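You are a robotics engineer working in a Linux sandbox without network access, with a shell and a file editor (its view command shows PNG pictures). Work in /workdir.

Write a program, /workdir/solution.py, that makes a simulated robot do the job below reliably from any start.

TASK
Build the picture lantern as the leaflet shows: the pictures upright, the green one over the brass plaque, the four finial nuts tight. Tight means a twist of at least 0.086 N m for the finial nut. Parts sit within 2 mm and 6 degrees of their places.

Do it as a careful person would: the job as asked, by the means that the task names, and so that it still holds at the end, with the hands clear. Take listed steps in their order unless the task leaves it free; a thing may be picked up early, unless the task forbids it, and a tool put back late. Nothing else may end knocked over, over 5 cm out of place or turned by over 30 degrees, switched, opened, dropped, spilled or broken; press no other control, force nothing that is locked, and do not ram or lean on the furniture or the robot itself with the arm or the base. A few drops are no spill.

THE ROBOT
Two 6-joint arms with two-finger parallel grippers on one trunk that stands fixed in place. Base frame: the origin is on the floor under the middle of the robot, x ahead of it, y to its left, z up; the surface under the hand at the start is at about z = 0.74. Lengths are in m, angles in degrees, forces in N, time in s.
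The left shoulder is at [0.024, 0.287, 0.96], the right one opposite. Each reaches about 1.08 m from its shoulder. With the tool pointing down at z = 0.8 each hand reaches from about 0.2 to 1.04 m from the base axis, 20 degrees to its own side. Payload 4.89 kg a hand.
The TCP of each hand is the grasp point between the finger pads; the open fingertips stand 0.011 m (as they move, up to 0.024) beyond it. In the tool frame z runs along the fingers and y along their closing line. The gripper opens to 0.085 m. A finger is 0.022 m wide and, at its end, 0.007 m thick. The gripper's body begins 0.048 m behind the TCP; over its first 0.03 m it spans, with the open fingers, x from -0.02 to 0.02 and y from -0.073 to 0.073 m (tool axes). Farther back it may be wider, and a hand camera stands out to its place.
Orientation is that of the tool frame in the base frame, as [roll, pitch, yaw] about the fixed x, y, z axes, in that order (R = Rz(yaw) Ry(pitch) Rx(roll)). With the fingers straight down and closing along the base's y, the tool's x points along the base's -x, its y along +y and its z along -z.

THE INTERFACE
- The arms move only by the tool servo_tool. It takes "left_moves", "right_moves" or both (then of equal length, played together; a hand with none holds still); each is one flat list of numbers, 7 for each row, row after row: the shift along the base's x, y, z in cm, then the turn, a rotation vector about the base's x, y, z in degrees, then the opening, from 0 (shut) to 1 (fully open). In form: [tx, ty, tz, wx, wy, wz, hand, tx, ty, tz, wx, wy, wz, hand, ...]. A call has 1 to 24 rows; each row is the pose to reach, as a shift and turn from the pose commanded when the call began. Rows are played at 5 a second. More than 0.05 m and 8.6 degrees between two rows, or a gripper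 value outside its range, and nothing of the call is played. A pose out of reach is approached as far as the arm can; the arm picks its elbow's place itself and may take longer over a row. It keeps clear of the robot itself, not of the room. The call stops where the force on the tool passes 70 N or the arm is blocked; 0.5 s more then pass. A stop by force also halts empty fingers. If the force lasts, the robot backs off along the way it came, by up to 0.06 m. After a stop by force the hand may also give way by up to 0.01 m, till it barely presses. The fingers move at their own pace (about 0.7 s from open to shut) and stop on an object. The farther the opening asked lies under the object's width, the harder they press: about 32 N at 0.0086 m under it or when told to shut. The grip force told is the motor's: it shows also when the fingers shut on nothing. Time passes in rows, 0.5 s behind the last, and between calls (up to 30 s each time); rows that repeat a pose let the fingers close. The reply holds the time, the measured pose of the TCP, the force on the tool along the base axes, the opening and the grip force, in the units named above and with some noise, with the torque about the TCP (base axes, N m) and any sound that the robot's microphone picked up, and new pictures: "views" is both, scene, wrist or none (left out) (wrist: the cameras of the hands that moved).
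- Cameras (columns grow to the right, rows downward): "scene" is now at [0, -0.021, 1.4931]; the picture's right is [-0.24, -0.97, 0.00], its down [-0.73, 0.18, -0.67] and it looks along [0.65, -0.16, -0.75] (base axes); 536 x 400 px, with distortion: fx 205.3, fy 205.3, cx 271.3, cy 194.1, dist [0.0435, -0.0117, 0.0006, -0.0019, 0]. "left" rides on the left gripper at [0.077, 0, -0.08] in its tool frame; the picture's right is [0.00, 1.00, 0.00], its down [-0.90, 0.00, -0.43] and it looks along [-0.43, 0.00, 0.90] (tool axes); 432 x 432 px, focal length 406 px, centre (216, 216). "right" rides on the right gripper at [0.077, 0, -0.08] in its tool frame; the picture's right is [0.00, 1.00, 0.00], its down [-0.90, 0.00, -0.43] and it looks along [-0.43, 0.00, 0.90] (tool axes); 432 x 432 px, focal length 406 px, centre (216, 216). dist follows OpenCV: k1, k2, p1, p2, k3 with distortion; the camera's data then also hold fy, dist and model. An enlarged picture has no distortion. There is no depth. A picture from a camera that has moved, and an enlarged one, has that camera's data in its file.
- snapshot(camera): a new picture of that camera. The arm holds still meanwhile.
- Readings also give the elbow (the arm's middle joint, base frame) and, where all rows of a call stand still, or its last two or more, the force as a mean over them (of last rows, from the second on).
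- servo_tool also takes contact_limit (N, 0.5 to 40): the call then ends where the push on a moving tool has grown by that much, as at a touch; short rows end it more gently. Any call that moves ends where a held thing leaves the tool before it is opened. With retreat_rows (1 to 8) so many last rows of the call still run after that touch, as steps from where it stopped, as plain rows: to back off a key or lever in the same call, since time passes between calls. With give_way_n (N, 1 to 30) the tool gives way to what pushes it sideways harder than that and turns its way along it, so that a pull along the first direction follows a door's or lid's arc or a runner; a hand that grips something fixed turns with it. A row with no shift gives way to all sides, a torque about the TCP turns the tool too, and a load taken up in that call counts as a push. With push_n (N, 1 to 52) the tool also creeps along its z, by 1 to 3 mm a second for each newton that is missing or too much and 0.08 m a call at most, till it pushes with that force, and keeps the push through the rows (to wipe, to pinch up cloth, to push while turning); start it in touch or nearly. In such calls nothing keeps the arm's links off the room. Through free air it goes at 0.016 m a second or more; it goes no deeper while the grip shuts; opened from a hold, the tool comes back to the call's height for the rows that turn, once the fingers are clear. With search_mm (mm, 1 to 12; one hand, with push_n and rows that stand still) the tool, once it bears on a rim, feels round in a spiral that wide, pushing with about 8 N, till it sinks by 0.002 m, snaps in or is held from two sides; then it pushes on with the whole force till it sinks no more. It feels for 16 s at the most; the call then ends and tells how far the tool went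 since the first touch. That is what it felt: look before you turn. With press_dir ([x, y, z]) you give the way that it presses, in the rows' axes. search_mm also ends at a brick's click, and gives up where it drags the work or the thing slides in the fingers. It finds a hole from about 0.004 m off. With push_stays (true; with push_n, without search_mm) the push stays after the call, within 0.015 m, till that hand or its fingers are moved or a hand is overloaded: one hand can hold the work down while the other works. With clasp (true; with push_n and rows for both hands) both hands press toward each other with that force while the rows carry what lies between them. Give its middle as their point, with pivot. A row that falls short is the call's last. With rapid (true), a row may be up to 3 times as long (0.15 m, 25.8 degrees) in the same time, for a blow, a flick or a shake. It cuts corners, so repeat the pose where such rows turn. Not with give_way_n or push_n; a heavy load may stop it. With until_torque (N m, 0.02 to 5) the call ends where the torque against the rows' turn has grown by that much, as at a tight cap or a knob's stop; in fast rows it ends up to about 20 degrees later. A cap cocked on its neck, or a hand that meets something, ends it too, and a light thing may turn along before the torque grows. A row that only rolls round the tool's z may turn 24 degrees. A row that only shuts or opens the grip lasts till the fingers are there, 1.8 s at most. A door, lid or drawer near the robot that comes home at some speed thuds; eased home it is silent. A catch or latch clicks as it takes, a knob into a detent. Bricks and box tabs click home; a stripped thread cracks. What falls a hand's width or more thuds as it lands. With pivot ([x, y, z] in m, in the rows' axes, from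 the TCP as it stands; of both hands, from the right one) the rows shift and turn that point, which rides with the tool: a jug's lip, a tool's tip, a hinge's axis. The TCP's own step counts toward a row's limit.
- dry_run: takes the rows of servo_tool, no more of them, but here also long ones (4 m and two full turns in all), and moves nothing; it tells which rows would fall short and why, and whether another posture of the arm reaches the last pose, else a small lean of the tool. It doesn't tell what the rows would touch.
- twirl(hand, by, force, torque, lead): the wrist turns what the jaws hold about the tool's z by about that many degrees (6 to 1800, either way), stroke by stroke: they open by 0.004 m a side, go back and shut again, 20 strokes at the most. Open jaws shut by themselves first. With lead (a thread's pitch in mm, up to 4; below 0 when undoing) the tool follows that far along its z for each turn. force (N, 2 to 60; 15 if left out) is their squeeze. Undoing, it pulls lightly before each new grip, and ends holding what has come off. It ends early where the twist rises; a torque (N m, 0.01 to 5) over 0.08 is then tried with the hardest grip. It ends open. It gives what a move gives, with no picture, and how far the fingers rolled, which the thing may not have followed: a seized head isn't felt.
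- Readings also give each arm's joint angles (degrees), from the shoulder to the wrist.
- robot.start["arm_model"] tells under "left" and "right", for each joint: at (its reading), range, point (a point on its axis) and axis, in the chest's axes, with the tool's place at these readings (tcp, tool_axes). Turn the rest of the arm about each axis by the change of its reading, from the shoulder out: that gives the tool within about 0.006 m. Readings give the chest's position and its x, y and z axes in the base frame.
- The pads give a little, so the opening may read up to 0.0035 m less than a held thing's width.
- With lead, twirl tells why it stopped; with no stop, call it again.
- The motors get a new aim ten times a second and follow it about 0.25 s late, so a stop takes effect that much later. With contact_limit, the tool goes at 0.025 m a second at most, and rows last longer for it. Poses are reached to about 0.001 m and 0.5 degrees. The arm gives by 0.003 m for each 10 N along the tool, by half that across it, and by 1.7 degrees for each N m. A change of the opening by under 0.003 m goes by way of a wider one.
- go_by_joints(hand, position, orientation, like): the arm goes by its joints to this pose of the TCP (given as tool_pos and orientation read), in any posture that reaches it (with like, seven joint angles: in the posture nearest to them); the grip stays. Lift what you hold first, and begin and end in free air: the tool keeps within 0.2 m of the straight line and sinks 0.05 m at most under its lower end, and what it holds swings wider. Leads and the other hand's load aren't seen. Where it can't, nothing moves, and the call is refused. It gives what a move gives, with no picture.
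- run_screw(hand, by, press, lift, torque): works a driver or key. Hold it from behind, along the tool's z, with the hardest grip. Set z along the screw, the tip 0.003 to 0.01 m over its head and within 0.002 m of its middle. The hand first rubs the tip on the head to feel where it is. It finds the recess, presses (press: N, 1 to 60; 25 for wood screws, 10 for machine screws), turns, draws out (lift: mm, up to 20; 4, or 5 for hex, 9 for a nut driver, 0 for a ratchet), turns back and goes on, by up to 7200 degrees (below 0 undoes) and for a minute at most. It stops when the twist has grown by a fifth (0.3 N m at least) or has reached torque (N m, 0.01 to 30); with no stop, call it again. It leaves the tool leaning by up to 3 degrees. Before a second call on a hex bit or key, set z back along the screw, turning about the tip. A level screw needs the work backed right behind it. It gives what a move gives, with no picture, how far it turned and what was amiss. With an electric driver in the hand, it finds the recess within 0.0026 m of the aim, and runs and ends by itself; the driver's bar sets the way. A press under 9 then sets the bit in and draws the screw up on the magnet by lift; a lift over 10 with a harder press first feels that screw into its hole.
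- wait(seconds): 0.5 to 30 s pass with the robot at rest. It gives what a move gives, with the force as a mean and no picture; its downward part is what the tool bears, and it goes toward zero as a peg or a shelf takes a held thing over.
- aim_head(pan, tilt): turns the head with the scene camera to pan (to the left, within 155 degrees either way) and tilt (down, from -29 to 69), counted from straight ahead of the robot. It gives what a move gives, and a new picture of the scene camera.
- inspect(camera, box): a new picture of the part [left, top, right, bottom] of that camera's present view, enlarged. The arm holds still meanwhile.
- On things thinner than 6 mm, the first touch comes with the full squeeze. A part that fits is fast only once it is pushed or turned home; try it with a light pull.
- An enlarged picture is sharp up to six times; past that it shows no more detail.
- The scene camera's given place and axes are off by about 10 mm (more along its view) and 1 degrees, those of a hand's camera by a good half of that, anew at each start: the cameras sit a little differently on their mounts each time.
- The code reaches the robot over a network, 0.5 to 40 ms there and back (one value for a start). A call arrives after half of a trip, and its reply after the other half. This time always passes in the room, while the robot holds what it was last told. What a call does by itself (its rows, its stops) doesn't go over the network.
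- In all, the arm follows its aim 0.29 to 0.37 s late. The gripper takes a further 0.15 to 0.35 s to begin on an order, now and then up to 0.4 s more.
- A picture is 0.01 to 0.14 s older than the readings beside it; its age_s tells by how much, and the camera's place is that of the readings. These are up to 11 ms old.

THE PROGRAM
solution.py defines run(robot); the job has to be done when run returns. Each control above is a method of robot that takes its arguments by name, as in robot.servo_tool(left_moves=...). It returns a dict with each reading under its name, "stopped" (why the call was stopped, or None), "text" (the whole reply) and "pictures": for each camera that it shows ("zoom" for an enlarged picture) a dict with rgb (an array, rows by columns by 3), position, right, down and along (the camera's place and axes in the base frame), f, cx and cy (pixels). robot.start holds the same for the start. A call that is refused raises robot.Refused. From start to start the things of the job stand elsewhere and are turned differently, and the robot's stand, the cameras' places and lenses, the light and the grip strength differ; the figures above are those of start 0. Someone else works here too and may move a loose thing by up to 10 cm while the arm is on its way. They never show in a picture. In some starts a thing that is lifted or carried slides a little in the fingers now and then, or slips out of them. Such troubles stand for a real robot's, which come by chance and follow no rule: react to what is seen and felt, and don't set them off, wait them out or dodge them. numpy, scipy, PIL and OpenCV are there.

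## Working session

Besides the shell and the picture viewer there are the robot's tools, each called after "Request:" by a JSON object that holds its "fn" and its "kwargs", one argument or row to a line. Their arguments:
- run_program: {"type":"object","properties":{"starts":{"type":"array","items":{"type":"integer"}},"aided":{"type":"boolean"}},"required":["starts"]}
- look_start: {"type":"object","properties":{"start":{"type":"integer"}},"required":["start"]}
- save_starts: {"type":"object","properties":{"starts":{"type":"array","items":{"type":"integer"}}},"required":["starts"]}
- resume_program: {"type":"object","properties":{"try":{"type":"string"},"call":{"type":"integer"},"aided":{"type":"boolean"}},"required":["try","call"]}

Start 0 reads:
time_s: 0.0
left_tool_pos: [0.5399, 0.1506, 1.0396]
left_orientation: [180.0, 0.0, 180.0]
left_force: [-0.3, -0.1, 0.9]
left_ft_torque: [0.02, 0.03, 0.03]
left_grip_width: 0.0854
left_finger_force: 0.0
left_joint angles: [15.2, 7.4, 0.0, 97.3, 104.7, 90.0, 15.3]
left_elbow: [0.1107, 0.3973, 1.3833]
right_tool_pos: [0.6054, -0.3319, 0.9898]
right_orientation: [-180.0, 0.0, -180.0]
right_force: [-0.1, 0.9, -0.2]
right_ft_torque: [0.0, -0.02, -0.03]
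right_grip_width: 0.0854
right_finger_force: 0.1
right_joint angles: [-4.9, 9.8, 0.0, 102.2, 112.0, 90.0, -4.9]
right_elbow: [0.1317, -0.4163, 1.3798]
chest position: [0.0002, -0.0001, 0.9601]
chest axes: [[1.0, 0.0004, 0.0], [-0.0004, 1.0, 0.0], [0.0, 0.0, 1.0]]
head pan, tilt: [-13.7, 48.3]
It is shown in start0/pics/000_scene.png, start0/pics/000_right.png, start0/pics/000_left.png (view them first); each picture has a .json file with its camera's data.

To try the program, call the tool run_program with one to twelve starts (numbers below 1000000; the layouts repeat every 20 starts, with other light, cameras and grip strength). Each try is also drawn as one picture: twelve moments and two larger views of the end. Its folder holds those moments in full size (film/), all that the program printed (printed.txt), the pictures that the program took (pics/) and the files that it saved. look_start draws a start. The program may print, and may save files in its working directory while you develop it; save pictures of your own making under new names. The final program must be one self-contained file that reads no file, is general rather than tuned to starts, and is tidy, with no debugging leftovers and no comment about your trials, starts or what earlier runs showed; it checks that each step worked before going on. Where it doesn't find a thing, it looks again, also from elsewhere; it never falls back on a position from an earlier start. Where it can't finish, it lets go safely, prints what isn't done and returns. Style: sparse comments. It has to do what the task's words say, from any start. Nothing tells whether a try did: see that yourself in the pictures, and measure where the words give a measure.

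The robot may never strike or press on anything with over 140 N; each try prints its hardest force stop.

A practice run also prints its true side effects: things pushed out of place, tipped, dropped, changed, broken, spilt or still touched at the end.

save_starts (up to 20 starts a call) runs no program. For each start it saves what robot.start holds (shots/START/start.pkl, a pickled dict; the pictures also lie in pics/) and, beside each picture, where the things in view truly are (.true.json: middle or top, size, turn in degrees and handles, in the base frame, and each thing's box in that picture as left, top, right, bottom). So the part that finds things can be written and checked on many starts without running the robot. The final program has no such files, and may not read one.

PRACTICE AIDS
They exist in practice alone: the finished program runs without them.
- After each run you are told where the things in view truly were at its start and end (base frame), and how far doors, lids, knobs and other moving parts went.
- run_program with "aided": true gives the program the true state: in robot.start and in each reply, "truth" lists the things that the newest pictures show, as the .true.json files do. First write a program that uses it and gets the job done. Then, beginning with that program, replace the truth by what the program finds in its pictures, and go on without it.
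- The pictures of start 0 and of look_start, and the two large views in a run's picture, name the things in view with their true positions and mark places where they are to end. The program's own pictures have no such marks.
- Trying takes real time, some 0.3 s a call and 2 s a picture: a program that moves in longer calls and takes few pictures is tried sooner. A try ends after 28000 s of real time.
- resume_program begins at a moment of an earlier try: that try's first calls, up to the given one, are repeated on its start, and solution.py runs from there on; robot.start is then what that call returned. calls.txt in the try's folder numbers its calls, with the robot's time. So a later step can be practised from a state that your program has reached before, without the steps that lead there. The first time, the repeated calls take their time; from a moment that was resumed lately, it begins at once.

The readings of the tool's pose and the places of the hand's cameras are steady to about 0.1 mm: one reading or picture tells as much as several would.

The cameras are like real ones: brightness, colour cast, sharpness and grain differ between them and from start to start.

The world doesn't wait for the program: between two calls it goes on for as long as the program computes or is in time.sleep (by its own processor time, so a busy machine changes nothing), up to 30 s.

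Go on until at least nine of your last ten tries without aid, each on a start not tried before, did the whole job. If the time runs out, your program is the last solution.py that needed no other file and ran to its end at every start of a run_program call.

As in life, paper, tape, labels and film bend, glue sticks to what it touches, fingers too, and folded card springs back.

```bash
cd /workdir; ls -laR . | head -50; for f in start0/pics/*.json; do echo $f; cat $f; echo; done; nproc; free -g; python3 -c "import cv2, scipy, numpy; print(cv2.__version__, scipy.__version__, numpy.__version__)"
```

```text
.:
total 16
drwxr-xr-x  4 agent agent 4096 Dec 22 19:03 .
drwxr-xr-x 22 root  root  4096 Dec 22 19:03 ..
drwxr-xr-x  2 agent agent 4096 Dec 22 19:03 pics
drwxr-xr-x  3 agent agent 4096 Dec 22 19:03 start0

./pics:
total 8
drwxr-xr-x 2 agent agent 4096 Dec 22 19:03 .
drwxr-xr-x 4 agent agent 4096 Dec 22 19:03 ..

./start0:
total 12
drwxr-xr-x 3 agent agent 4096 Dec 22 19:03 .
drwxr-xr-x 4 agent agent 4096 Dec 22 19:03 ..
drwxr-xr-x 2 agent agent 4096 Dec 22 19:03 pics

./start0/pics:
total 708
drwxr-xr-x 2 agent agent   4096 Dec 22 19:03 .
drwxr-xr-x 3 agent agent   4096 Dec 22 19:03 ..
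-rw-r--r-- 1 agent agent    193 Jan  1  1970 000_left.json
-rw-r--r-- 1 agent agent 201600 Jan  1  1970 000_left.png
-rw-r--r-- 1 agent agent    197 Jan  1  1970 000_right.json
-rw-r--r-- 1 agent agent 219615 Jan  1  1970 000_right.png
-rw-r--r-- 1 agent agent    273 Jan  1  1970 000_scene.json
-rw-r--r-- 1 agent agent 275991 Jan  1  1970 000_scene.png
start0/pics/000_left.json
{"position": [0.4637, 0.1497, 1.1203], "right": [-0.0004, 1.0, 0.0012], "down": [0.903, -0.0002, 0.4296], "along": [0.4296, 0.0013, -0.903], "f": 406.2, "cx": 216.0, "cy": 216.0, "age_s": 0.04}
start0/pics/000_right.json
{"position": [0.5285, -0.3322, 1.0692], "right": [-0.0002, 1.0, 0.0012], "down": [0.9032, -0.0003, 0.4293], "along": [0.4293, 0.0011, -0.9032], "f": 406.2, "cx": 216.0, "cy": 216.0, "age_s": 0.047}
start0/pics/000_scene.json
{"position": [0.0, -0.021, 1.4931], "right": [-0.2369, -0.9715, 0.0], "down": [-0.7256, 0.1769, -0.665], "along": [0.646, -0.1575, -0.7469], "f": 205.3, "cx": 271.3, "cy": 194.1, "fy": 205.3, "dist": [0.0435, -0.0117, 0.0006, -0.0019, 0], "model": "radial", "age_s": 0.034}
2
               total        used        free      shared  buff/cache   available
Mem:               3           0           3           0           0           3
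Swap:              0           0           0
4.12.0 1.16.1 2.3.5
```

View /workdir/start0/pics/000_scene.png

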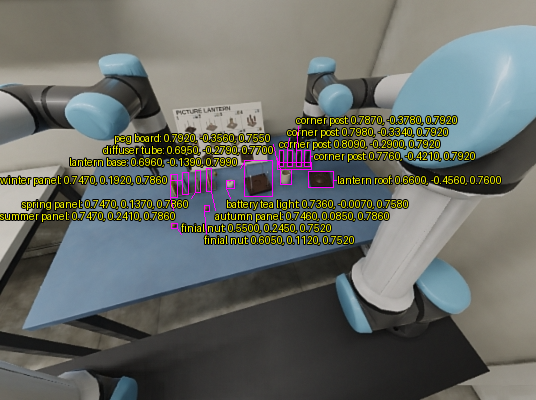

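View /workdir/start0/pics/000_right.png

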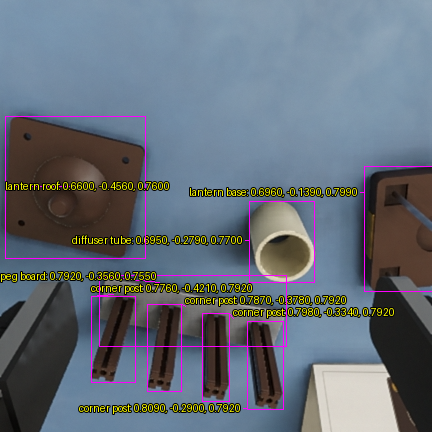

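View /workdir/start0/pics/000_left.png

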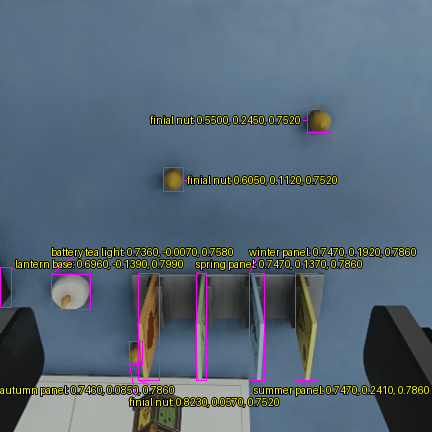

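Request:
{"fn": "save_starts", "kwargs": {
  "starts": [0,1,2,3,4,5,6,7,8,9,10,11,12,13,14,15,16,17,18,19]
}}

```text
shots/0: start.pkl, pics/000_scene.true.json, pics/000_right.true.json, pics/000_left.true.json
shots/1: start.pkl, pics/000_scene.true.json, pics/000_right.true.json, pics/000_left.true.json
shots/2: start.pkl, pics/000_scene.true.json, pics/000_right.true.json, pics/000_left.true.json
shots/3: start.pkl, pics/000_scene.true.json, pics/000_right.true.json, pics/000_left.true.json
shots/4: start.pkl, pics/000_scene.true.json, pics/000_right.true.json, pics/000_left.true.json
shots/5: start.pkl, pics/000_scene.true.json, pics/000_right.true.json, pics/000_left.true.json
shots/6: start.pkl, pics/000_scene.true.json, pics/000_right.true.json, pics/000_left.true.json
shots/7: start.pkl, pics/000_scene.true.json, pics/000_right.true.json, pics/000_left.true.json
shots/8: start.pkl, pics/000_scene.true.json, pics/000_right.true.json, pics/000_left.true.json
shots/9: start.pkl, pics/000_scene.true.json, pics/000_right.true.json, pics/000_left.true.json
shots/10: start.pkl, pics/000_scene.true.json, pics/000_right.true.json, pics/000_left.true.json
shots/11: start.pkl, pics/000_scene.true.json, pics/000_right.true.json, pics/000_left.true.json
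shots/12: start.pkl, pics/000_scene.true.json, pics/000_right.true.json, pics/000_left.true.json
shots/13: start.pkl, pics/000_scene.true.json, pics/000_right.true.json, pics/000_left.true.json
shots/14: start.pkl, pics/000_scene.true.json, pics/000_right.true.json, pics/000_left.true.json
shots/15: start.pkl, pics/000_scene.true.json, pics/000_right.true.json, pics/000_left.true.json
shots/16: start.pkl, pics/000_scene.true.json, pics/000_right.true.json, pics/000_left.true.json
shots/17: start.pkl, pics/000_scene.true.json, pics/000_right.true.json, pics/000_left.true.json
shots/18: start.pkl, pics/000_scene.true.json, pics/000_right.true.json, pics/000_left.true.json
shots/19: start.pkl, pics/000_scene.true.json, pics/000_right.true.json, pics/000_left.true.json
```

Request:
{"fn": "look_start", "kwargs": {
  "start": 1
}}

```text
time_s: 0.0
left_tool_pos: [0.546, 0.1271, 1.0059]
left_orientation: [180.0, 0.0, 180.0]
left_force: [-0.5, -0.1, -0.3]
left_ft_torque: [0.03, 0.01, 0.0]
left_grip_width: 0.0852
left_finger_force: 0.1
left_joint angles: [17.4, 11.0, 0.0, 98.2, 109.3, 90.0, 17.4]
left_elbow: [0.1361, 0.3873, 1.3782]
right_tool_pos: [0.6883, -0.3786, 1.0446]
right_orientation: [-180.0, 0.0, 180.0]
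right_force: [-0.3, 0.2, 0.4]
right_ft_torque: [-0.01, 0.0, -0.01]
right_grip_width: 0.0851
right_finger_force: 0.1
right_joint angles: [-8.5, 17.9, 0.0, 83.5, 101.5, 90.0, -8.5]
right_elbow: [0.1888, -0.4346, 1.3649]
chest position: [-0.0001, 0.0002, 0.96]
chest axes: [[1.0, 0.0, 0.0], [0.0, 1.0, 0.0], [0.0, 0.0, 1.0]]
head pan, tilt: [-7.6, 50.7]
pictures: runs/002_start1/pics/000_scene.png, runs/002_start1/pics/000_right.png, runs/002_start1/pics/000_left.png
```

```bash
cd /workdir; cat shots/0/pics/000_scene.true.json; echo; cat shots/0/pics/000_left.true.json; echo; cat shots/0/pics/000_right.true.json; echo; python3 -c "
import pickle
d=pickle.load(open('shots/0/start.pkl','rb'))
for k,v in d.items():
    if k=='pictures':
        for c,p in v.items(): print(c,{a:(b if a!='rgb' else b.shape) for a,b in p.items()})
    else: print(k, repr(v))
"; ls shots/0/pics
```

```text
{"time_s": 0.0, "things": [{"name": "lantern base", "centre": [0.696, -0.139, 0.799], "size": [0.112, 0.114, 0.119], "yaw": 6.0, "tilt": 0, "foot_top_z": [0.74, 0.859], "box": [244, 160, 272, 196]}, {"name": "battery tea light", "centre": [0.736, -0.007, 0.758], "size": [0.038, 0.038, 0.036], "yaw": 159.0, "tilt": 0, "foot_top_z": [0.74, 0.776], "box": [226, 180, 234, 188]}, {"name": "diffuser tube", "centre": [0.695, -0.279, 0.77], "size": [0.046, 0.046, 0.06], "yaw": -143.0, "tilt": 0, "foot_top_z": [0.74, 0.8], "box": [280, 169, 291, 184]}, {"name": "corner post", "centre": [0.809, -0.29, 0.792], "size": [0.018, 0.018, 0.088], "yaw": -104.0, "tilt": 0, "foot_top_z": [0.748, 0.836], "box": [279, 150, 283, 166]}, {"name": "corner post", "centre": [0.798, -0.334, 0.792], "size": [0.018, 0.018, 0.088], "yaw": -104.0, "tilt": 0, "foot_top_z": [0.748, 0.836], "box": [287, 150, 292, 166]}, {"name":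 "corner post", "centre": [0.787, -0.378, 0.792], "size": [0.018, 0.018, 0.088], "yaw": -104.0, "tilt": 0, "foot_top_z": [0.748, 0.836], "box": [296, 150, 301, 166]}, {"name": "corner post", "centre": [0.776, -0.421, 0.792], "size": [0.018, 0.018, 0.088], "yaw": -104.0, "tilt": 0, "foot_top_z": [0.748, 0.836], "box": [304, 150, 310, 166]}, {"name": "spring panel", "centre": [0.747, 0.137, 0.786], "size": [0.069, 0.004, 0.083], "yaw": 0.0, "tilt": 2, "foot_top_z": [0.745, 0.828], "box": [195, 170, 200, 192]}, {"name": "summer panel", "centre": [0.747, 0.241, 0.786], "size": [0.069, 0.004, 0.083], "yaw": 0.0, "tilt": 2, "foot_top_z": [0.745, 0.828], "box": [170, 174, 177, 197]}, {"name": "autumn panel", "centre": [0.746, 0.085, 0.786], "size": [0.069, 0.004, 0.083], "yaw": 0.0, "tilt": 2, "foot_top_z": [0.745, 0.828], "box": [206, 168, 211, 191]}, {"name": "winter panel", "centre": [0.747, 0.192, 0.786], "size": [0.069, 0.004, 0.083], "yaw": 0.0, "tilt": 2, "foot_top_z": [0.745, 0.828], "box": [182, 172, 188, 194]}, {"name": "lantern roof", "centre": [0.66, -0.456, 0.76], "size": [0.108, 0.108, 0.04], "yaw": 75.0, "tilt": 0, "foot_top_z": [0.74, 0.78], "box": [308, 171, 333, 187]}, {"name": "finial nut", "centre": [0.823, 0.057, 0.752], "size": [0.018, 0.018, 0.025], "yaw": 150.0, "tilt": 0, "foot_top_z": [0.74, 0.765]}, {"name": "finial nut", "centre": [0.55, 0.245, 0.752], "size": [0.018, 0.018, 0.025], "yaw": 144.0, "tilt": 0, "foot_top_z": [0.74, 0.765], "box": [171, 223, 177, 228]}, {"name": "finial nut", "centre": [0.605, 0.112, 0.752], "size": [0.018, 0.018, 0.025], "yaw": 136.0, "tilt": 0, "foot_top_z": [0.74, 0.765], "box": [204, 205, 209, 211]}, {"name": "peg board", "centre": [0.792, -0.356, 0.755], "size": [0.18, 0.05, 0.03], "yaw": -104.0, "tilt": 0, "foot_top_z":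 [0.74, 0.77], "box": [277, 162, 311, 169]}]}
{"time_s": 0.0, "things": [{"name": "lantern base", "centre": [0.696, -0.139, 0.799], "size": [0.112, 0.114, 0.119], "yaw": 6.0, "tilt": 0, "foot_top_z": [0.74, 0.859], "box": [0, 267, 11, 307]}, {"name": "battery tea light", "centre": [0.736, -0.007, 0.758], "size": [0.038, 0.038, 0.036], "yaw": 159.0, "tilt": 0, "foot_top_z": [0.74, 0.776], "box": [51, 274, 90, 309]}, {"name": "diffuser tube", "centre": [0.695, -0.279, 0.77], "size": [0.046, 0.046, 0.06], "yaw": -143.0, "tilt": 0, "foot_top_z": [0.74, 0.8]}, {"name": "corner post", "centre": [0.809, -0.29, 0.792], "size": [0.018, 0.018, 0.088], "yaw": -104.0, "tilt": 0, "foot_top_z": [0.748, 0.836]}, {"name": "corner post", "centre": [0.798, -0.334, 0.792], "size": [0.018, 0.018, 0.088], "yaw": -104.0, "tilt": 0, "foot_top_z": [0.748, 0.836]}, {"name": "corner post", "centre": [0.787, -0.378, 0.792], "size": [0.018, 0.018, 0.088], "yaw": -104.0, "tilt": 0, "foot_top_z": [0.748, 0.836]}, {"name": "corner post", "centre": [0.776, -0.421, 0.792], "size": [0.018, 0.018, 0.088], "yaw": -104.0, "tilt": 0, "foot_top_z": [0.748, 0.836]}, {"name": "spring panel", "centre": [0.747, 0.137, 0.786], "size": [0.069, 0.004, 0.083], "yaw": 0.0, "tilt": 2, "foot_top_z": [0.745, 0.828], "box": [196, 273, 206, 380]}, {"name": "summer panel", "centre": [0.747, 0.241, 0.786], "size": [0.069, 0.004, 0.083], "yaw": 0.0, "tilt": 2, "foot_top_z": [0.745, 0.828], "box": [295, 273, 317, 380]}, {"name": "autumn panel", "centre": [0.746, 0.085, 0.786], "size": [0.069, 0.004, 0.083], "yaw": 0.0, "tilt": 2, "foot_top_z": [0.745, 0.828], "box": [138, 273, 159, 380]}, {"name": "winter panel", "centre": [0.747, 0.192, 0.786], "size": [0.069, 0.004, 0.083], "yaw": 0.0, "tilt": 2, "foot_top_z": [0.745, 0.828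], "box": [249, 273, 264, 380]}, {"name": "lantern roof", "centre": [0.66, -0.456, 0.76], "size": [0.108, 0.108, 0.04], "yaw": 75.0, "tilt": 0, "foot_top_z": [0.74, 0.78]}, {"name": "finial nut", "centre": [0.823, 0.057, 0.752], "size": [0.018, 0.018, 0.025], "yaw": 150.0, "tilt": 0, "foot_top_z": [0.74, 0.765], "box": [129, 341, 142, 364]}, {"name": "finial nut", "centre": [0.55, 0.245, 0.752], "size": [0.018, 0.018, 0.025], "yaw": 144.0, "tilt": 0, "foot_top_z": [0.74, 0.765], "box": [307, 109, 331, 132]}, {"name": "finial nut", "centre": [0.605, 0.112, 0.752], "size": [0.018, 0.018, 0.025], "yaw": 136.0, "tilt": 0, "foot_top_z": [0.74, 0.765], "box": [163, 167, 183, 191]}, {"name": "peg board", "centre": [0.792, -0.356, 0.755], "size": [0.18, 0.05, 0.03], "yaw": -104.0, "tilt": 0, "foot_top_z": [0.74, 0.77]}]}
{"time_s": 0.0, "things": [{"name": "lantern base", "centre": [0.696, -0.139, 0.799], "size": [0.112, 0.114, 0.119], "yaw": 6.0, "tilt": 0, "foot_top_z": [0.74, 0.859], "box": [364, 166, 432, 291]}, {"name": "battery tea light", "centre": [0.736, -0.007, 0.758], "size": [0.038, 0.038, 0.036], "yaw": 159.0, "tilt": 0, "foot_top_z": [0.74, 0.776]}, {"name": "diffuser tube", "centre": [0.695, -0.279, 0.77], "size": [0.046, 0.046, 0.06], "yaw": -143.0, "tilt": 0, "foot_top_z": [0.74, 0.8], "box": [249, 201, 314, 282]}, {"name": "corner post", "centre": [0.809, -0.29, 0.792], "size": [0.018, 0.018, 0.088], "yaw": -104.0, "tilt": 0, "foot_top_z": [0.748, 0.836], "box": [247, 321, 283, 409]}, {"name": "corner post", "centre": [0.798, -0.334, 0.792], "size": [0.018, 0.018, 0.088], "yaw": -104.0, "tilt": 0, "foot_top_z": [0.748, 0.836], "box": [202, 313, 229, 401]}, {"name": "corner post", "centre": [0.787, -0.378, 0.792], "size": [0.018, 0.018, 0.088], "yaw": -104.0, "tilt":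 0, "foot_top_z": [0.748, 0.836], "box": [147, 304, 181, 391]}, {"name": "corner post", "centre": [0.776, -0.421, 0.792], "size": [0.018, 0.018, 0.088], "yaw": -104.0, "tilt": 0, "foot_top_z": [0.748, 0.836], "box": [91, 296, 135, 382]}, {"name": "spring panel", "centre": [0.747, 0.137, 0.786], "size": [0.069, 0.004, 0.083], "yaw": 0.0, "tilt": 2, "foot_top_z": [0.745, 0.828]}, {"name": "summer panel", "centre": [0.747, 0.241, 0.786], "size": [0.069, 0.004, 0.083], "yaw": 0.0, "tilt": 2, "foot_top_z": [0.745, 0.828]}, {"name": "autumn panel", "centre": [0.746, 0.085, 0.786], "size": [0.069, 0.004, 0.083], "yaw": 0.0, "tilt": 2, "foot_top_z": [0.745, 0.828]}, {"name": "winter panel", "centre": [0.747, 0.192, 0.786], "size": [0.069, 0.004, 0.083], "yaw": 0.0, "tilt": 2, "foot_top_z": [0.745, 0.828]}, {"name": "lantern roof", "centre": [0.66, -0.456, 0.76], "size": [0.108, 0.108, 0.04], "yaw": 75.0, "tilt": 0, "foot_top_z": [0.74, 0.78], "box": [5, 116, 145, 258]}, {"name": "finial nut", "centre": [0.823, 0.057, 0.752], "size": [0.018, 0.018, 0.025], "yaw": 150.0, "tilt": 0, "foot_top_z": [0.74, 0.765]}, {"name": "finial nut", "centre": [0.55, 0.245, 0.752], "size": [0.018, 0.018, 0.025], "yaw": 144.0, "tilt": 0, "foot_top_z": [0.74, 0.765]}, {"name": "finial nut", "centre": [0.605, 0.112, 0.752], "size": [0.018, 0.018, 0.025], "yaw": 136.0, "tilt": 0, "foot_top_z": [0.74, 0.765]}, {"name": "peg board", "centre": [0.792, -0.356, 0.755], "size": [0.18, 0.05, 0.03], "yaw": -104.0, "tilt": 0, "foot_top_z": [0.74, 0.77], "box": [99, 275, 286, 346]}]}
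stopped None
text 'time_s: 0.0\nleft_tool_pos: [0.5399, 0.1506, 1.0396]\nleft_orientation: [180.0, 0.0, 180.0]\nleft_force: [-0.3, -0.1, 0.9]\nleft_ft_torque: [0.02, 0.03, 0.03]\nleft_grip_width: 0.0854\nleft_finger_force: 0.0\nleft_joint angles: [15.2, 7.4, 0.0, 97.3, 104.7, 90.0, 15.3]\nleft_elbow: [0.1107, 0.3973, 1.3833]\nright_tool_pos: [0.6054, -0.3319, 0.9898]\nright_orientation: [-180.0, 0.0, -180.0]\nright_force: [-0.1, 0.9, -0.2]\nright_ft_torque: [0.0, -0.02, -0.03]\nright_grip_width: 0.0854\nright_finger_force: 0.1\nright_joint angles: [-4.9, 9.8, 0.0, 102.2, 112.0, 90.0, -4.9]\nright_elbow: [0.1317, -0.4163, 1.3798]\nchest position: [0.0002, -0.0001, 0.9601]\nchest axes: [[1.0, 0.0004, 0.0], [-0.0004, 1.0, 0.0], [0.0, 0.0, 1.0]]\nhead pan, tilt: [-13.7, 48.3]'
time_s 0.0
left_tool_pos [0.5399, 0.1506, 1.0396]
left_orientation [180.0, 0.0, 180.0]
left_force [-0.3, -0.1, 0.9]
left_ft_torque [0.02, 0.03, 0.03]
left_grip_width 0.0854
left_finger_force 0.0
left_joint angles [15.2, 7.4, 0.0, 97.3, 104.7, 90.0, 15.3]
left_elbow [0.1107, 0.3973, 1.3833]
right_tool_pos [0.6054, -0.3319, 0.9898]
right_orientation [-180.0, 0.0, -180.0]
right_force [-0.1, 0.9, -0.2]
right_ft_torque [0.0, -0.02, -0.03]
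right_grip_width 0.0854
right_finger_force 0.1
right_joint angles [-4.9, 9.8, 0.0, 102.2, 112.0, 90.0, -4.9]
right_elbow [0.1317, -0.4163, 1.3798]
chest position [0.0002, -0.0001, 0.9601]
chest axes [[1.0, 0.0004, 0.0], [-0.0004, 1.0, 0.0], [0.0, 0.0, 1.0]]
head pan, tilt [-13.7, 48.3]
scene {'position': array([ 0.    , -0.021 ,  1.4931]), 'right': array([-0.2369, -0.9715,  0.    ]), 'down': array([-0.7256,  0.1769, -0.665 ]), 'along': array([ 0.646 , -0.1575, -0.7469]), 'f': 205.3, 'cx': 271.3, 'cy': 194.1, 'fy': 205.3, 'dist': array([ 0.0435, -0.0117,  0.0006, -0.0019,  0.    ]), 'model': 'radial', 'age_s': 0.034, 'rgb': (400, 536, 3)}
right {'position': array([ 0.5285, -0.3322,  1.0692]), 'right': array([-2.0e-04,  1.0e+00,  1.2e-03]), 'down': array([ 9.032e-01, -3.000e-04,  4.293e-01]), 'along': array([ 0.4293,  0.0011, -0.9032]), 'f': 406.2, 'cx': 216.0, 'cy': 216.0, 'age_s': 0.047, 'rgb': (432, 432, 3)}
left {'position': array([0.4637, 0.1497, 1.1203]), 'right': array([-4.0e-04,  1.0e+00,  1.2e-03]), 'down': array([ 9.030e-01, -2.000e-04,  4.296e-01]), 'along': array([ 0.4296,  0.0013, -0.903 ]), 'f': 406.2, 'cx': 216.0, 'cy': 216.0, 'age_s': 0.04, 'rgb': (432, 432, 3)}
arm_model {'left': {'at': [15.25, 7.43, 0.0, 97.31, 104.74, 90.0, 15.27], 'range': [[-170.0, 170.0], [-95.0, 112.0], [0.0, 0.0], [2.0, 164.0], [-66.0, 273.0], [-170.0, 170.0], [-175.0, 175.0]], 'point': [[0.06, 0.42, 0.0], [0.0237, 0.2869, 0.0], [0.0237, 0.2869, 0.0], [0.1112, 0.3988, 0.4214], [0.477, 0.2991, 0.3217], [0.4436, 0.1766, 0.3217], [0.54, 0.1503, 0.2217]], 'axis': [[0.0, 0.0, -1.0], [0.263, 0.9648, 0.0], [0.0, 0.0, 0.0], [0.263, 0.9648, 0.0], [-0.263, -0.9648, 0.0], [0.9648, -0.263, -0.0001], [0.0001, 0.0001, 1.0]], 'slides': [False, False, False, False, False, False, False], 'tcp': [0.54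, 0.1503, 0.0796], 'tool_axes': [[-1.0, -0.0004, 0.0001], [-0.0004, 1.0, -0.0001], [-0.0001, -0.0001, -1.0]]}, 'right': {'at': [-4.88, 9.81, 0.0, 102.21, 112.0, 90.02, -4.88], 'range': [[-170.0, 170.0], [-95.0, 112.0], [0.0, 0.0], [2.0, 164.0], [-66.0, 273.0], [-170.0, 170.0], [-175.0, 175.0]], 'point': [[0.06, -0.42, 0.0], [0.0717, -0.2825, 0.0], [0.0717, -0.2825, 0.0], [0.1328, -0.4192, 0.4188], [0.4948, -0.4501, 0.2718], [0.5057, -0.3236, 0.2718], [0.6052, -0.3321, 0.1718]], 'axis': [[0.0, 0.0, 1.0], [0.0851, 0.9964, 0.0], [0.0, 0.0, 0.0], [0.0851, 0.9964, 0.0], [-0.0851, -0.9964, 0.0], [-0.9964, 0.0851, 0.0004], [-0.0004, -0.0003, -1.0]], 'slides': [False, False, False, False, False, False, False], 'tcp': [0.6052, -0.3322, 0.0297], 'tool_axes': [[-1.0, 0.0, 0.0004], [0.0, 1.0, -0.0003], [-0.0004, -0.0003, -1.0]]}}
000_left.json
000_left.png
000_left.true.json
000_right.json
000_right.png
000_right.true.json
000_scene.json
000_scene.png
000_scene.true.json
```

View /workdir/runs/002_start1/pics/000_scene.png

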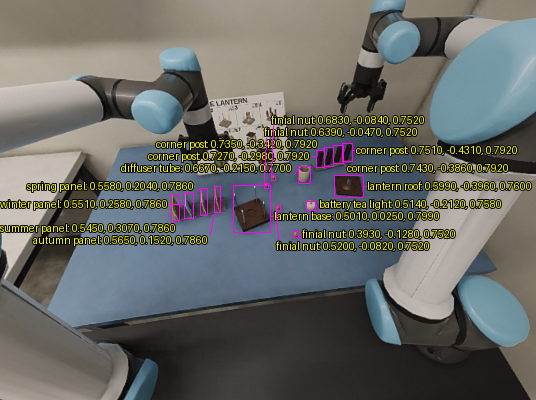

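```bash
cd /workdir; mkdir -p tmp; cat > tmp/layouts.py <<'E'
import json,pickle,numpy as np,cv2
ims=[]
for s in range(20):
    th={}
    allt=[]
    for c in ['scene','left','right']:
        for t in json.load(open(f'shots/{s}/pics/000_{c}.true.json'))['things']:
            k=(t['name'],tuple(t['centre']))
            if k not in th: th[k]=t
    d=pickle.load(open(f'shots/{s}/start.pkl','rb'))
    print('==',s,d['left_tool_pos'],d['right_tool_pos'],d['head pan, tilt'])
    for k,t in th.items(): print('   ',t['name'],t['centre'],t['size'],t['yaw'],t['tilt'],t['foot_top_z'])
    im=d['pictures']['scene']['rgb'][70:300,110:430]
    im=cv2.resize(im,None,fx=1.5,fy=1.5,interpolation=cv2.INTER_CUBIC)
    cv2.putText(im,str(s),(5,25),0,0.8,(255,0,0),2)
    ims.append(im)
for j in range(2):
    I=ims[j*10:j*10+10]+[ims[0]*0]*2
    cv2.imwrite(f'tmp/sheet{j}.png',np.vstack([np.hstack(I[i*3:i*3+3]) for i in range(4)])[:,:,::-1])
E
python3 tmp/layouts.py > tmp/layouts.txt; grep -E "==|base|peg|spring|roof|tube|light" tmp/layouts.txt | cut -c1-110
```

```text
== 0 [0.5399, 0.1506, 1.0396] [0.6054, -0.3319, 0.9898] [-13.7, 48.3]
    lantern base [0.696, -0.139, 0.799] [0.112, 0.114, 0.119] 6.0 0 [0.74, 0.859]
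    battery tea light [0.736, -0.007, 0.758] [0.038, 0.038, 0.036] 159.0 0 [0.74, 0.776]
    diffuser tube [0.695, -0.279, 0.77] [0.046, 0.046, 0.06] -143.0 0 [0.74, 0.8]
    spring panel [0.747, 0.137, 0.786] [0.069, 0.004, 0.083] 0.0 2 [0.745, 0.828]
    lantern roof [0.66, -0.456, 0.76] [0.108, 0.108, 0.04] 75.0 0 [0.74, 0.78]
    peg board [0.792, -0.356, 0.755] [0.18, 0.05, 0.03] -104.0 0 [0.74, 0.77]
== 1 [0.546, 0.1271, 1.0059] [0.6883, -0.3786, 1.0446] [-7.6, 50.7]
    lantern base [0.501, 0.025, 0.799] [0.112, 0.114, 0.119] 18.0 0 [0.74, 0.859]
    battery tea light [0.514, -0.212, 0.758] [0.038, 0.038, 0.036] -57.0 0 [0.74, 0.776]
    diffuser tube [0.667, -0.215, 0.77] [0.046, 0.046, 0.06] -124.0 0 [0.74, 0.8]
    spring panel [0.558, 0.204, 0.786] [0.069, 0.004, 0.083] 7.0 2 [0.745, 0.828]
    lantern roof [0.599, -0.396, 0.76] [0.108, 0.108, 0.04] -13.0 0 [0.74, 0.78]
== 2 [0.5211, 0.207, 1.0034] [0.517, -0.2161, 1.0492] [3.6, 48.1]
    lantern base [0.79, 0.007, 0.799] [0.112, 0.114, 0.119] -130.0 0 [0.74, 0.859]
    battery tea light [0.606, -0.236, 0.758] [0.038, 0.038, 0.036] -120.0 0 [0.74, 0.776]
    diffuser tube [0.511, -0.129, 0.77] [0.046, 0.046, 0.06] -135.0 0 [0.74, 0.8]
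    spring panel [0.83, 0.284, 0.786] [0.069, 0.004, 0.083] 18.0 2 [0.745, 0.828]
    lantern roof [0.705, -0.194, 0.76] [0.108, 0.108, 0.04] -91.0 0 [0.74, 0.78]
== 3 [0.6782, 0.2416, 0.9866] [0.5143, -0.2225, 1.0215] [0.8, 47.7]
    lantern base [0.69, -0.014, 0.799] [0.112, 0.114, 0.119] 88.0 0 [0.74, 0.859]
    battery tea light [0.536, -0.031, 0.758] [0.038, 0.038, 0.036] -147.0 0 [0.74, 0.776]
    diffuser tube [0.649, -0.371, 0.77] [0.046, 0.046, 0.06] -135.0 0 [0.74, 0.8]
    spring panel [0.654, 0.158, 0.786] [0.069, 0.004, 0.083] -6.0 2 [0.745, 0.828]
    lantern roof [0.635, -0.232, 0.76] [0.108, 0.108, 0.04] -157.0 0 [0.74, 0.78]
== 4 [0.5152, 0.3959, 0.9912] [0.6061, -0.1787, 1.0047] [5.7, 47.6]
    lantern base [0.731, 0.134, 0.799] [0.112, 0.114, 0.119] -33.0 0 [0.74, 0.859]
    battery tea light [0.565, 0.182, 0.758] [0.038, 0.038, 0.036] -35.0 0 [0.74, 0.776]
    diffuser tube [0.628, -0.009, 0.77] [0.046, 0.046, 0.06] 56.0 0 [0.74, 0.8]
    spring panel [0.699, 0.324, 0.786] [0.069, 0.004, 0.083] -27.0 2 [0.745, 0.828]
    lantern roof [0.565, -0.252, 0.76] [0.108, 0.108, 0.04] 169.0 0 [0.74, 0.78]
== 5 [0.5869, 0.2102, 0.9959] [0.5541, -0.2661, 1.0557] [-2.3, 49.3]
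    lantern base [0.74, -0.042, 0.799] [0.112, 0.114, 0.119] -85.0 0 [0.74, 0.859]
    battery tea light [0.695, 0.071, 0.758] [0.038, 0.038, 0.036] 163.0 0 [0.74, 0.776]
    diffuser tube [0.56, -0.026, 0.77] [0.046, 0.046, 0.06] -73.0 0 [0.74, 0.8]
    spring panel [0.824, 0.14, 0.786] [0.069, 0.004, 0.083] -11.0 2 [0.745, 0.828]
    lantern roof [0.486, -0.184, 0.76] [0.108, 0.108, 0.04] -13.0 0 [0.74, 0.78]
== 6 [0.6136, 0.2904, 0.993] [0.6987, -0.2741, 0.994] [2.9, 48.1]
    lantern base [0.717, -0.027, 0.799] [0.112, 0.114, 0.119] -96.0 0 [0.74, 0.859]
    battery tea light [0.621, 0.077, 0.758] [0.038, 0.038, 0.036] -152.0 0 [0.74, 0.776]
    diffuser tube [0.597, -0.049, 0.77] [0.046, 0.046, 0.06] 11.0 0 [0.74, 0.8]
    spring panel [0.711, 0.202, 0.786] [0.069, 0.004, 0.083] -8.0 2 [0.745, 0.828]
    lantern roof [0.567, -0.178, 0.76] [0.108, 0.108, 0.04] 178.0 0 [0.74, 0.78]
== 7 [0.5936, 0.4716, 1.0428] [0.5569, -0.0641, 1.0283] [9.3, 49.7]
    lantern base [0.611, 0.1, 0.799] [0.112, 0.114, 0.119] -82.0 0 [0.74, 0.859]
    battery tea light [0.555, 0.346, 0.758] [0.038, 0.038, 0.036] 131.0 0 [0.74, 0.776]
    diffuser tube [0.501, 0.23, 0.77] [0.046, 0.046, 0.06] -12.0 0 [0.74, 0.8]
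    spring panel [0.662, 0.349, 0.786] [0.069, 0.004, 0.083] 0.0 2 [0.745, 0.828]
    lantern roof [0.565, -0.1, 0.76] [0.108, 0.108, 0.04] -47.0 0 [0.74, 0.78]
== 8 [0.5448, 0.2901, 1.0162] [0.5803, -0.2487, 1.0543] [1.2, 53.4]
    lantern base [0.571, 0.008, 0.799] [0.112, 0.114, 0.119] 152.0 0 [0.74, 0.859]
    battery tea light [0.406, -0.056, 0.758] [0.038, 0.038, 0.036] 160.0 0 [0.74, 0.776]
    diffuser tube [0.569, -0.341, 0.77] [0.046, 0.046, 0.06] 46.0 0 [0.74, 0.8]
    spring panel [0.578, 0.231, 0.786] [0.069, 0.004, 0.083] -4.0 2 [0.745, 0.828]
    lantern roof [0.521, -0.18, 0.76] [0.108, 0.108, 0.04] -145.0 0 [0.74, 0.78]
== 9 [0.5702, 0.354, 1.0788] [0.5483, -0.116, 1.0483] [3.5, 50.5]
    lantern base [0.551, 0.02, 0.799] [0.112, 0.114, 0.119] -20.0 0 [0.74, 0.859]
    battery tea light [0.539, -0.278, 0.758] [0.038, 0.038, 0.036] 65.0 0 [0.74, 0.776]
    diffuser tube [0.554, 0.218, 0.77] [0.046, 0.046, 0.06] 71.0 0 [0.74, 0.8]
    spring panel [0.64, 0.293, 0.786] [0.069, 0.004, 0.083] 0.0 2 [0.745, 0.828]
    lantern roof [0.588, -0.159, 0.76] [0.108, 0.108, 0.04] 96.0 0 [0.74, 0.78]
== 10 [0.628, 0.2812, 1.0526] [0.5686, -0.2402, 1.0434] [7.9, 41.9]
    lantern base [0.695, -0.007, 0.799] [0.112, 0.114, 0.119] -75.0 0 [0.74, 0.859]
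    battery tea light [0.741, -0.319, 0.758] [0.038, 0.038, 0.036] -29.0 0 [0.74, 0.776]
    diffuser tube [0.825, 0.067, 0.77] [0.046, 0.046, 0.06] -95.0 0 [0.74, 0.8]
    spring panel [0.715, 0.245, 0.786] [0.069, 0.004, 0.083] -10.0 2 [0.745, 0.828]
    lantern roof [0.555, -0.19, 0.76] [0.108, 0.108, 0.04] 26.0 0 [0.74, 0.78]
== 11 [0.5954, 0.2878, 1.0546] [0.6307, -0.2776, 1.0897] [-3.2, 51.8]
    lantern base [0.616, 0.004, 0.799] [0.112, 0.114, 0.119] -139.0 0 [0.74, 0.859]
    battery tea light [0.598, -0.125, 0.758] [0.038, 0.038, 0.036] -86.0 0 [0.74, 0.776]
    diffuser tube [0.674, -0.143, 0.77] [0.046, 0.046, 0.06] 49.0 0 [0.74, 0.8]
    spring panel [0.623, 0.181, 0.786] [0.069, 0.004, 0.083] 8.0 2 [0.745, 0.828]
    lantern roof [0.463, -0.236, 0.76] [0.108, 0.108, 0.04] 38.0 0 [0.74, 0.78]
== 12 [0.6725, 0.227, 1.0002] [0.5742, -0.1981, 1.0548] [-2.0, 46.4]
    lantern base [0.734, 0.041, 0.799] [0.112, 0.114, 0.119] -80.0 0 [0.74, 0.859]
    battery tea light [0.63, -0.177, 0.758] [0.038, 0.038, 0.036] -8.0 0 [0.74, 0.776]
    diffuser tube [0.75, -0.112, 0.77] [0.046, 0.046, 0.06] 19.0 0 [0.74, 0.8]
    spring panel [0.773, 0.222, 0.786] [0.069, 0.004, 0.083] -1.0 2 [0.745, 0.828]
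    lantern roof [0.619, -0.305, 0.76] [0.108, 0.108, 0.04] 170.0 0 [0.74, 0.78]
== 13 [0.6461, 0.4843, 1.0384] [0.5547, -0.081, 1.0017] [11.6, 47.9]
    lantern base [0.713, 0.061, 0.799] [0.112, 0.114, 0.119] 65.0 0 [0.74, 0.859]
    battery tea light [0.55, 0.008, 0.758] [0.038, 0.038, 0.036] -53.0 0 [0.74, 0.776]
    diffuser tube [0.646, 0.211, 0.77] [0.046, 0.046, 0.06] -69.0 0 [0.74, 0.8]
    spring panel [0.719, 0.347, 0.786] [0.069, 0.004, 0.083] -8.0 2 [0.745, 0.828]
    lantern roof [0.618, -0.14, 0.76] [0.108, 0.108, 0.04] -142.0 0 [0.74, 0.78]
== 14 [0.6947, 0.3296, 1.0336] [0.5432, -0.138, 1.0615] [6.8, 49.0]
    lantern base [0.738, 0.042, 0.799] [0.112, 0.114, 0.119] 40.0 0 [0.74, 0.859]
    battery tea light [0.473, 0.23, 0.758] [0.038, 0.038, 0.036] -71.0 0 [0.74, 0.776]
    diffuser tube [0.51, 0.115, 0.77] [0.046, 0.046, 0.06] 38.0 0 [0.74, 0.8]
    spring panel [0.645, 0.237, 0.786] [0.069, 0.004, 0.083] 7.0 2 [0.745, 0.828]
    lantern roof [0.535, -0.127, 0.76] [0.108, 0.108, 0.04] -156.0 0 [0.74, 0.78]
== 15 [0.631, 0.3966, 1.0534] [0.5538, -0.0873, 1.0125] [13.4, 50.9]
    lantern base [0.699, 0.158, 0.799] [0.112, 0.114, 0.119] -88.0 0 [0.74, 0.859]
    battery tea light [0.511, 0.189, 0.758] [0.038, 0.038, 0.036] 165.0 0 [0.74, 0.776]
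    diffuser tube [0.811, 0.148, 0.77] [0.046, 0.046, 0.06] -158.0 0 [0.74, 0.8]
    spring panel [0.708, 0.318, 0.786] [0.069, 0.004, 0.083] 3.0 2 [0.745, 0.828]
    lantern roof [0.496, -0.007, 0.76] [0.108, 0.108, 0.04] -53.0 0 [0.74, 0.78]
== 16 [0.5459, 0.4768, 1.0801] [0.5496, -0.1109, 1.0617] [9.9, 53.5]
    lantern base [0.602, 0.118, 0.799] [0.112, 0.114, 0.119] -112.0 0 [0.74, 0.859]
    battery tea light [0.383, -0.006, 0.758] [0.038, 0.038, 0.036] -136.0 0 [0.74, 0.776]
    diffuser tube [0.348, 0.102, 0.77] [0.046, 0.046, 0.06] -82.0 0 [0.74, 0.8]
    spring panel [0.606, 0.353, 0.786] [0.069, 0.004, 0.083] -5.0 2 [0.745, 0.828]
    lantern roof [0.474, -0.171, 0.76] [0.108, 0.108, 0.04] 139.0 0 [0.74, 0.78]
    peg board [0.661, -0.138, 0.755] [0.18, 0.05, 0.03] -92.0 0 [0.74, 0.77]
== 17 [0.5384, 0.3278, 1.0178] [0.6158, -0.1849, 1.0644] [4.8, 50.7]
    lantern base [0.65, 0.027, 0.799] [0.112, 0.114, 0.119] -121.0 0 [0.74, 0.859]
    battery tea light [0.568, 0.178, 0.758] [0.038, 0.038, 0.036] -74.0 0 [0.74, 0.776]
    diffuser tube [0.809, -0.012, 0.77] [0.046, 0.046, 0.06] -16.0 0 [0.74, 0.8]
    spring panel [0.674, 0.206, 0.786] [0.069, 0.004, 0.083] -2.0 2 [0.745, 0.828]
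    lantern roof [0.539, -0.273, 0.76] [0.108, 0.108, 0.04] -124.0 0 [0.74, 0.78]
    peg board [0.758, -0.238, 0.755] [0.18, 0.05, 0.03] -70.0 0 [0.74, 0.77]
== 18 [0.5429, 0.1397, 1.0522] [0.6547, -0.3477, 1.0662] [1.9, 50.7]
    lantern base [0.602, -0.049, 0.799] [0.112, 0.114, 0.119] 9.0 0 [0.74, 0.859]
    battery tea light [0.591, -0.228, 0.758] [0.038, 0.038, 0.036] -154.0 0 [0.74, 0.776]
    diffuser tube [0.693, -0.165, 0.77] [0.046, 0.046, 0.06] 48.0 0 [0.74, 0.8]
    spring panel [0.766, 0.136, 0.786] [0.069, 0.004, 0.083] -2.0 2 [0.745, 0.828]
    lantern roof [0.463, -0.301, 0.76] [0.108, 0.108, 0.04] -176.0 0 [0.74, 0.78]
== 19 [0.6415, 0.2461, 1.04] [0.5178, -0.2149, 1.0031] [-1.4, 52.1]
    lantern base [0.459, 0.043, 0.799] [0.112, 0.114, 0.119] 164.0 0 [0.74, 0.859]
    battery tea light [0.488, -0.079, 0.758] [0.038, 0.038, 0.036] -106.0 0 [0.74, 0.776]
    diffuser tube [0.593, -0.038, 0.77] [0.046, 0.046, 0.06] 37.0 0 [0.74, 0.8]
    spring panel [0.603, 0.244, 0.786] [0.069, 0.004, 0.083] 9.0 2 [0.745, 0.828]
    lantern roof [0.452, -0.305, 0.76] [0.108, 0.108, 0.04] -43.0 0 [0.74, 0.78]
```

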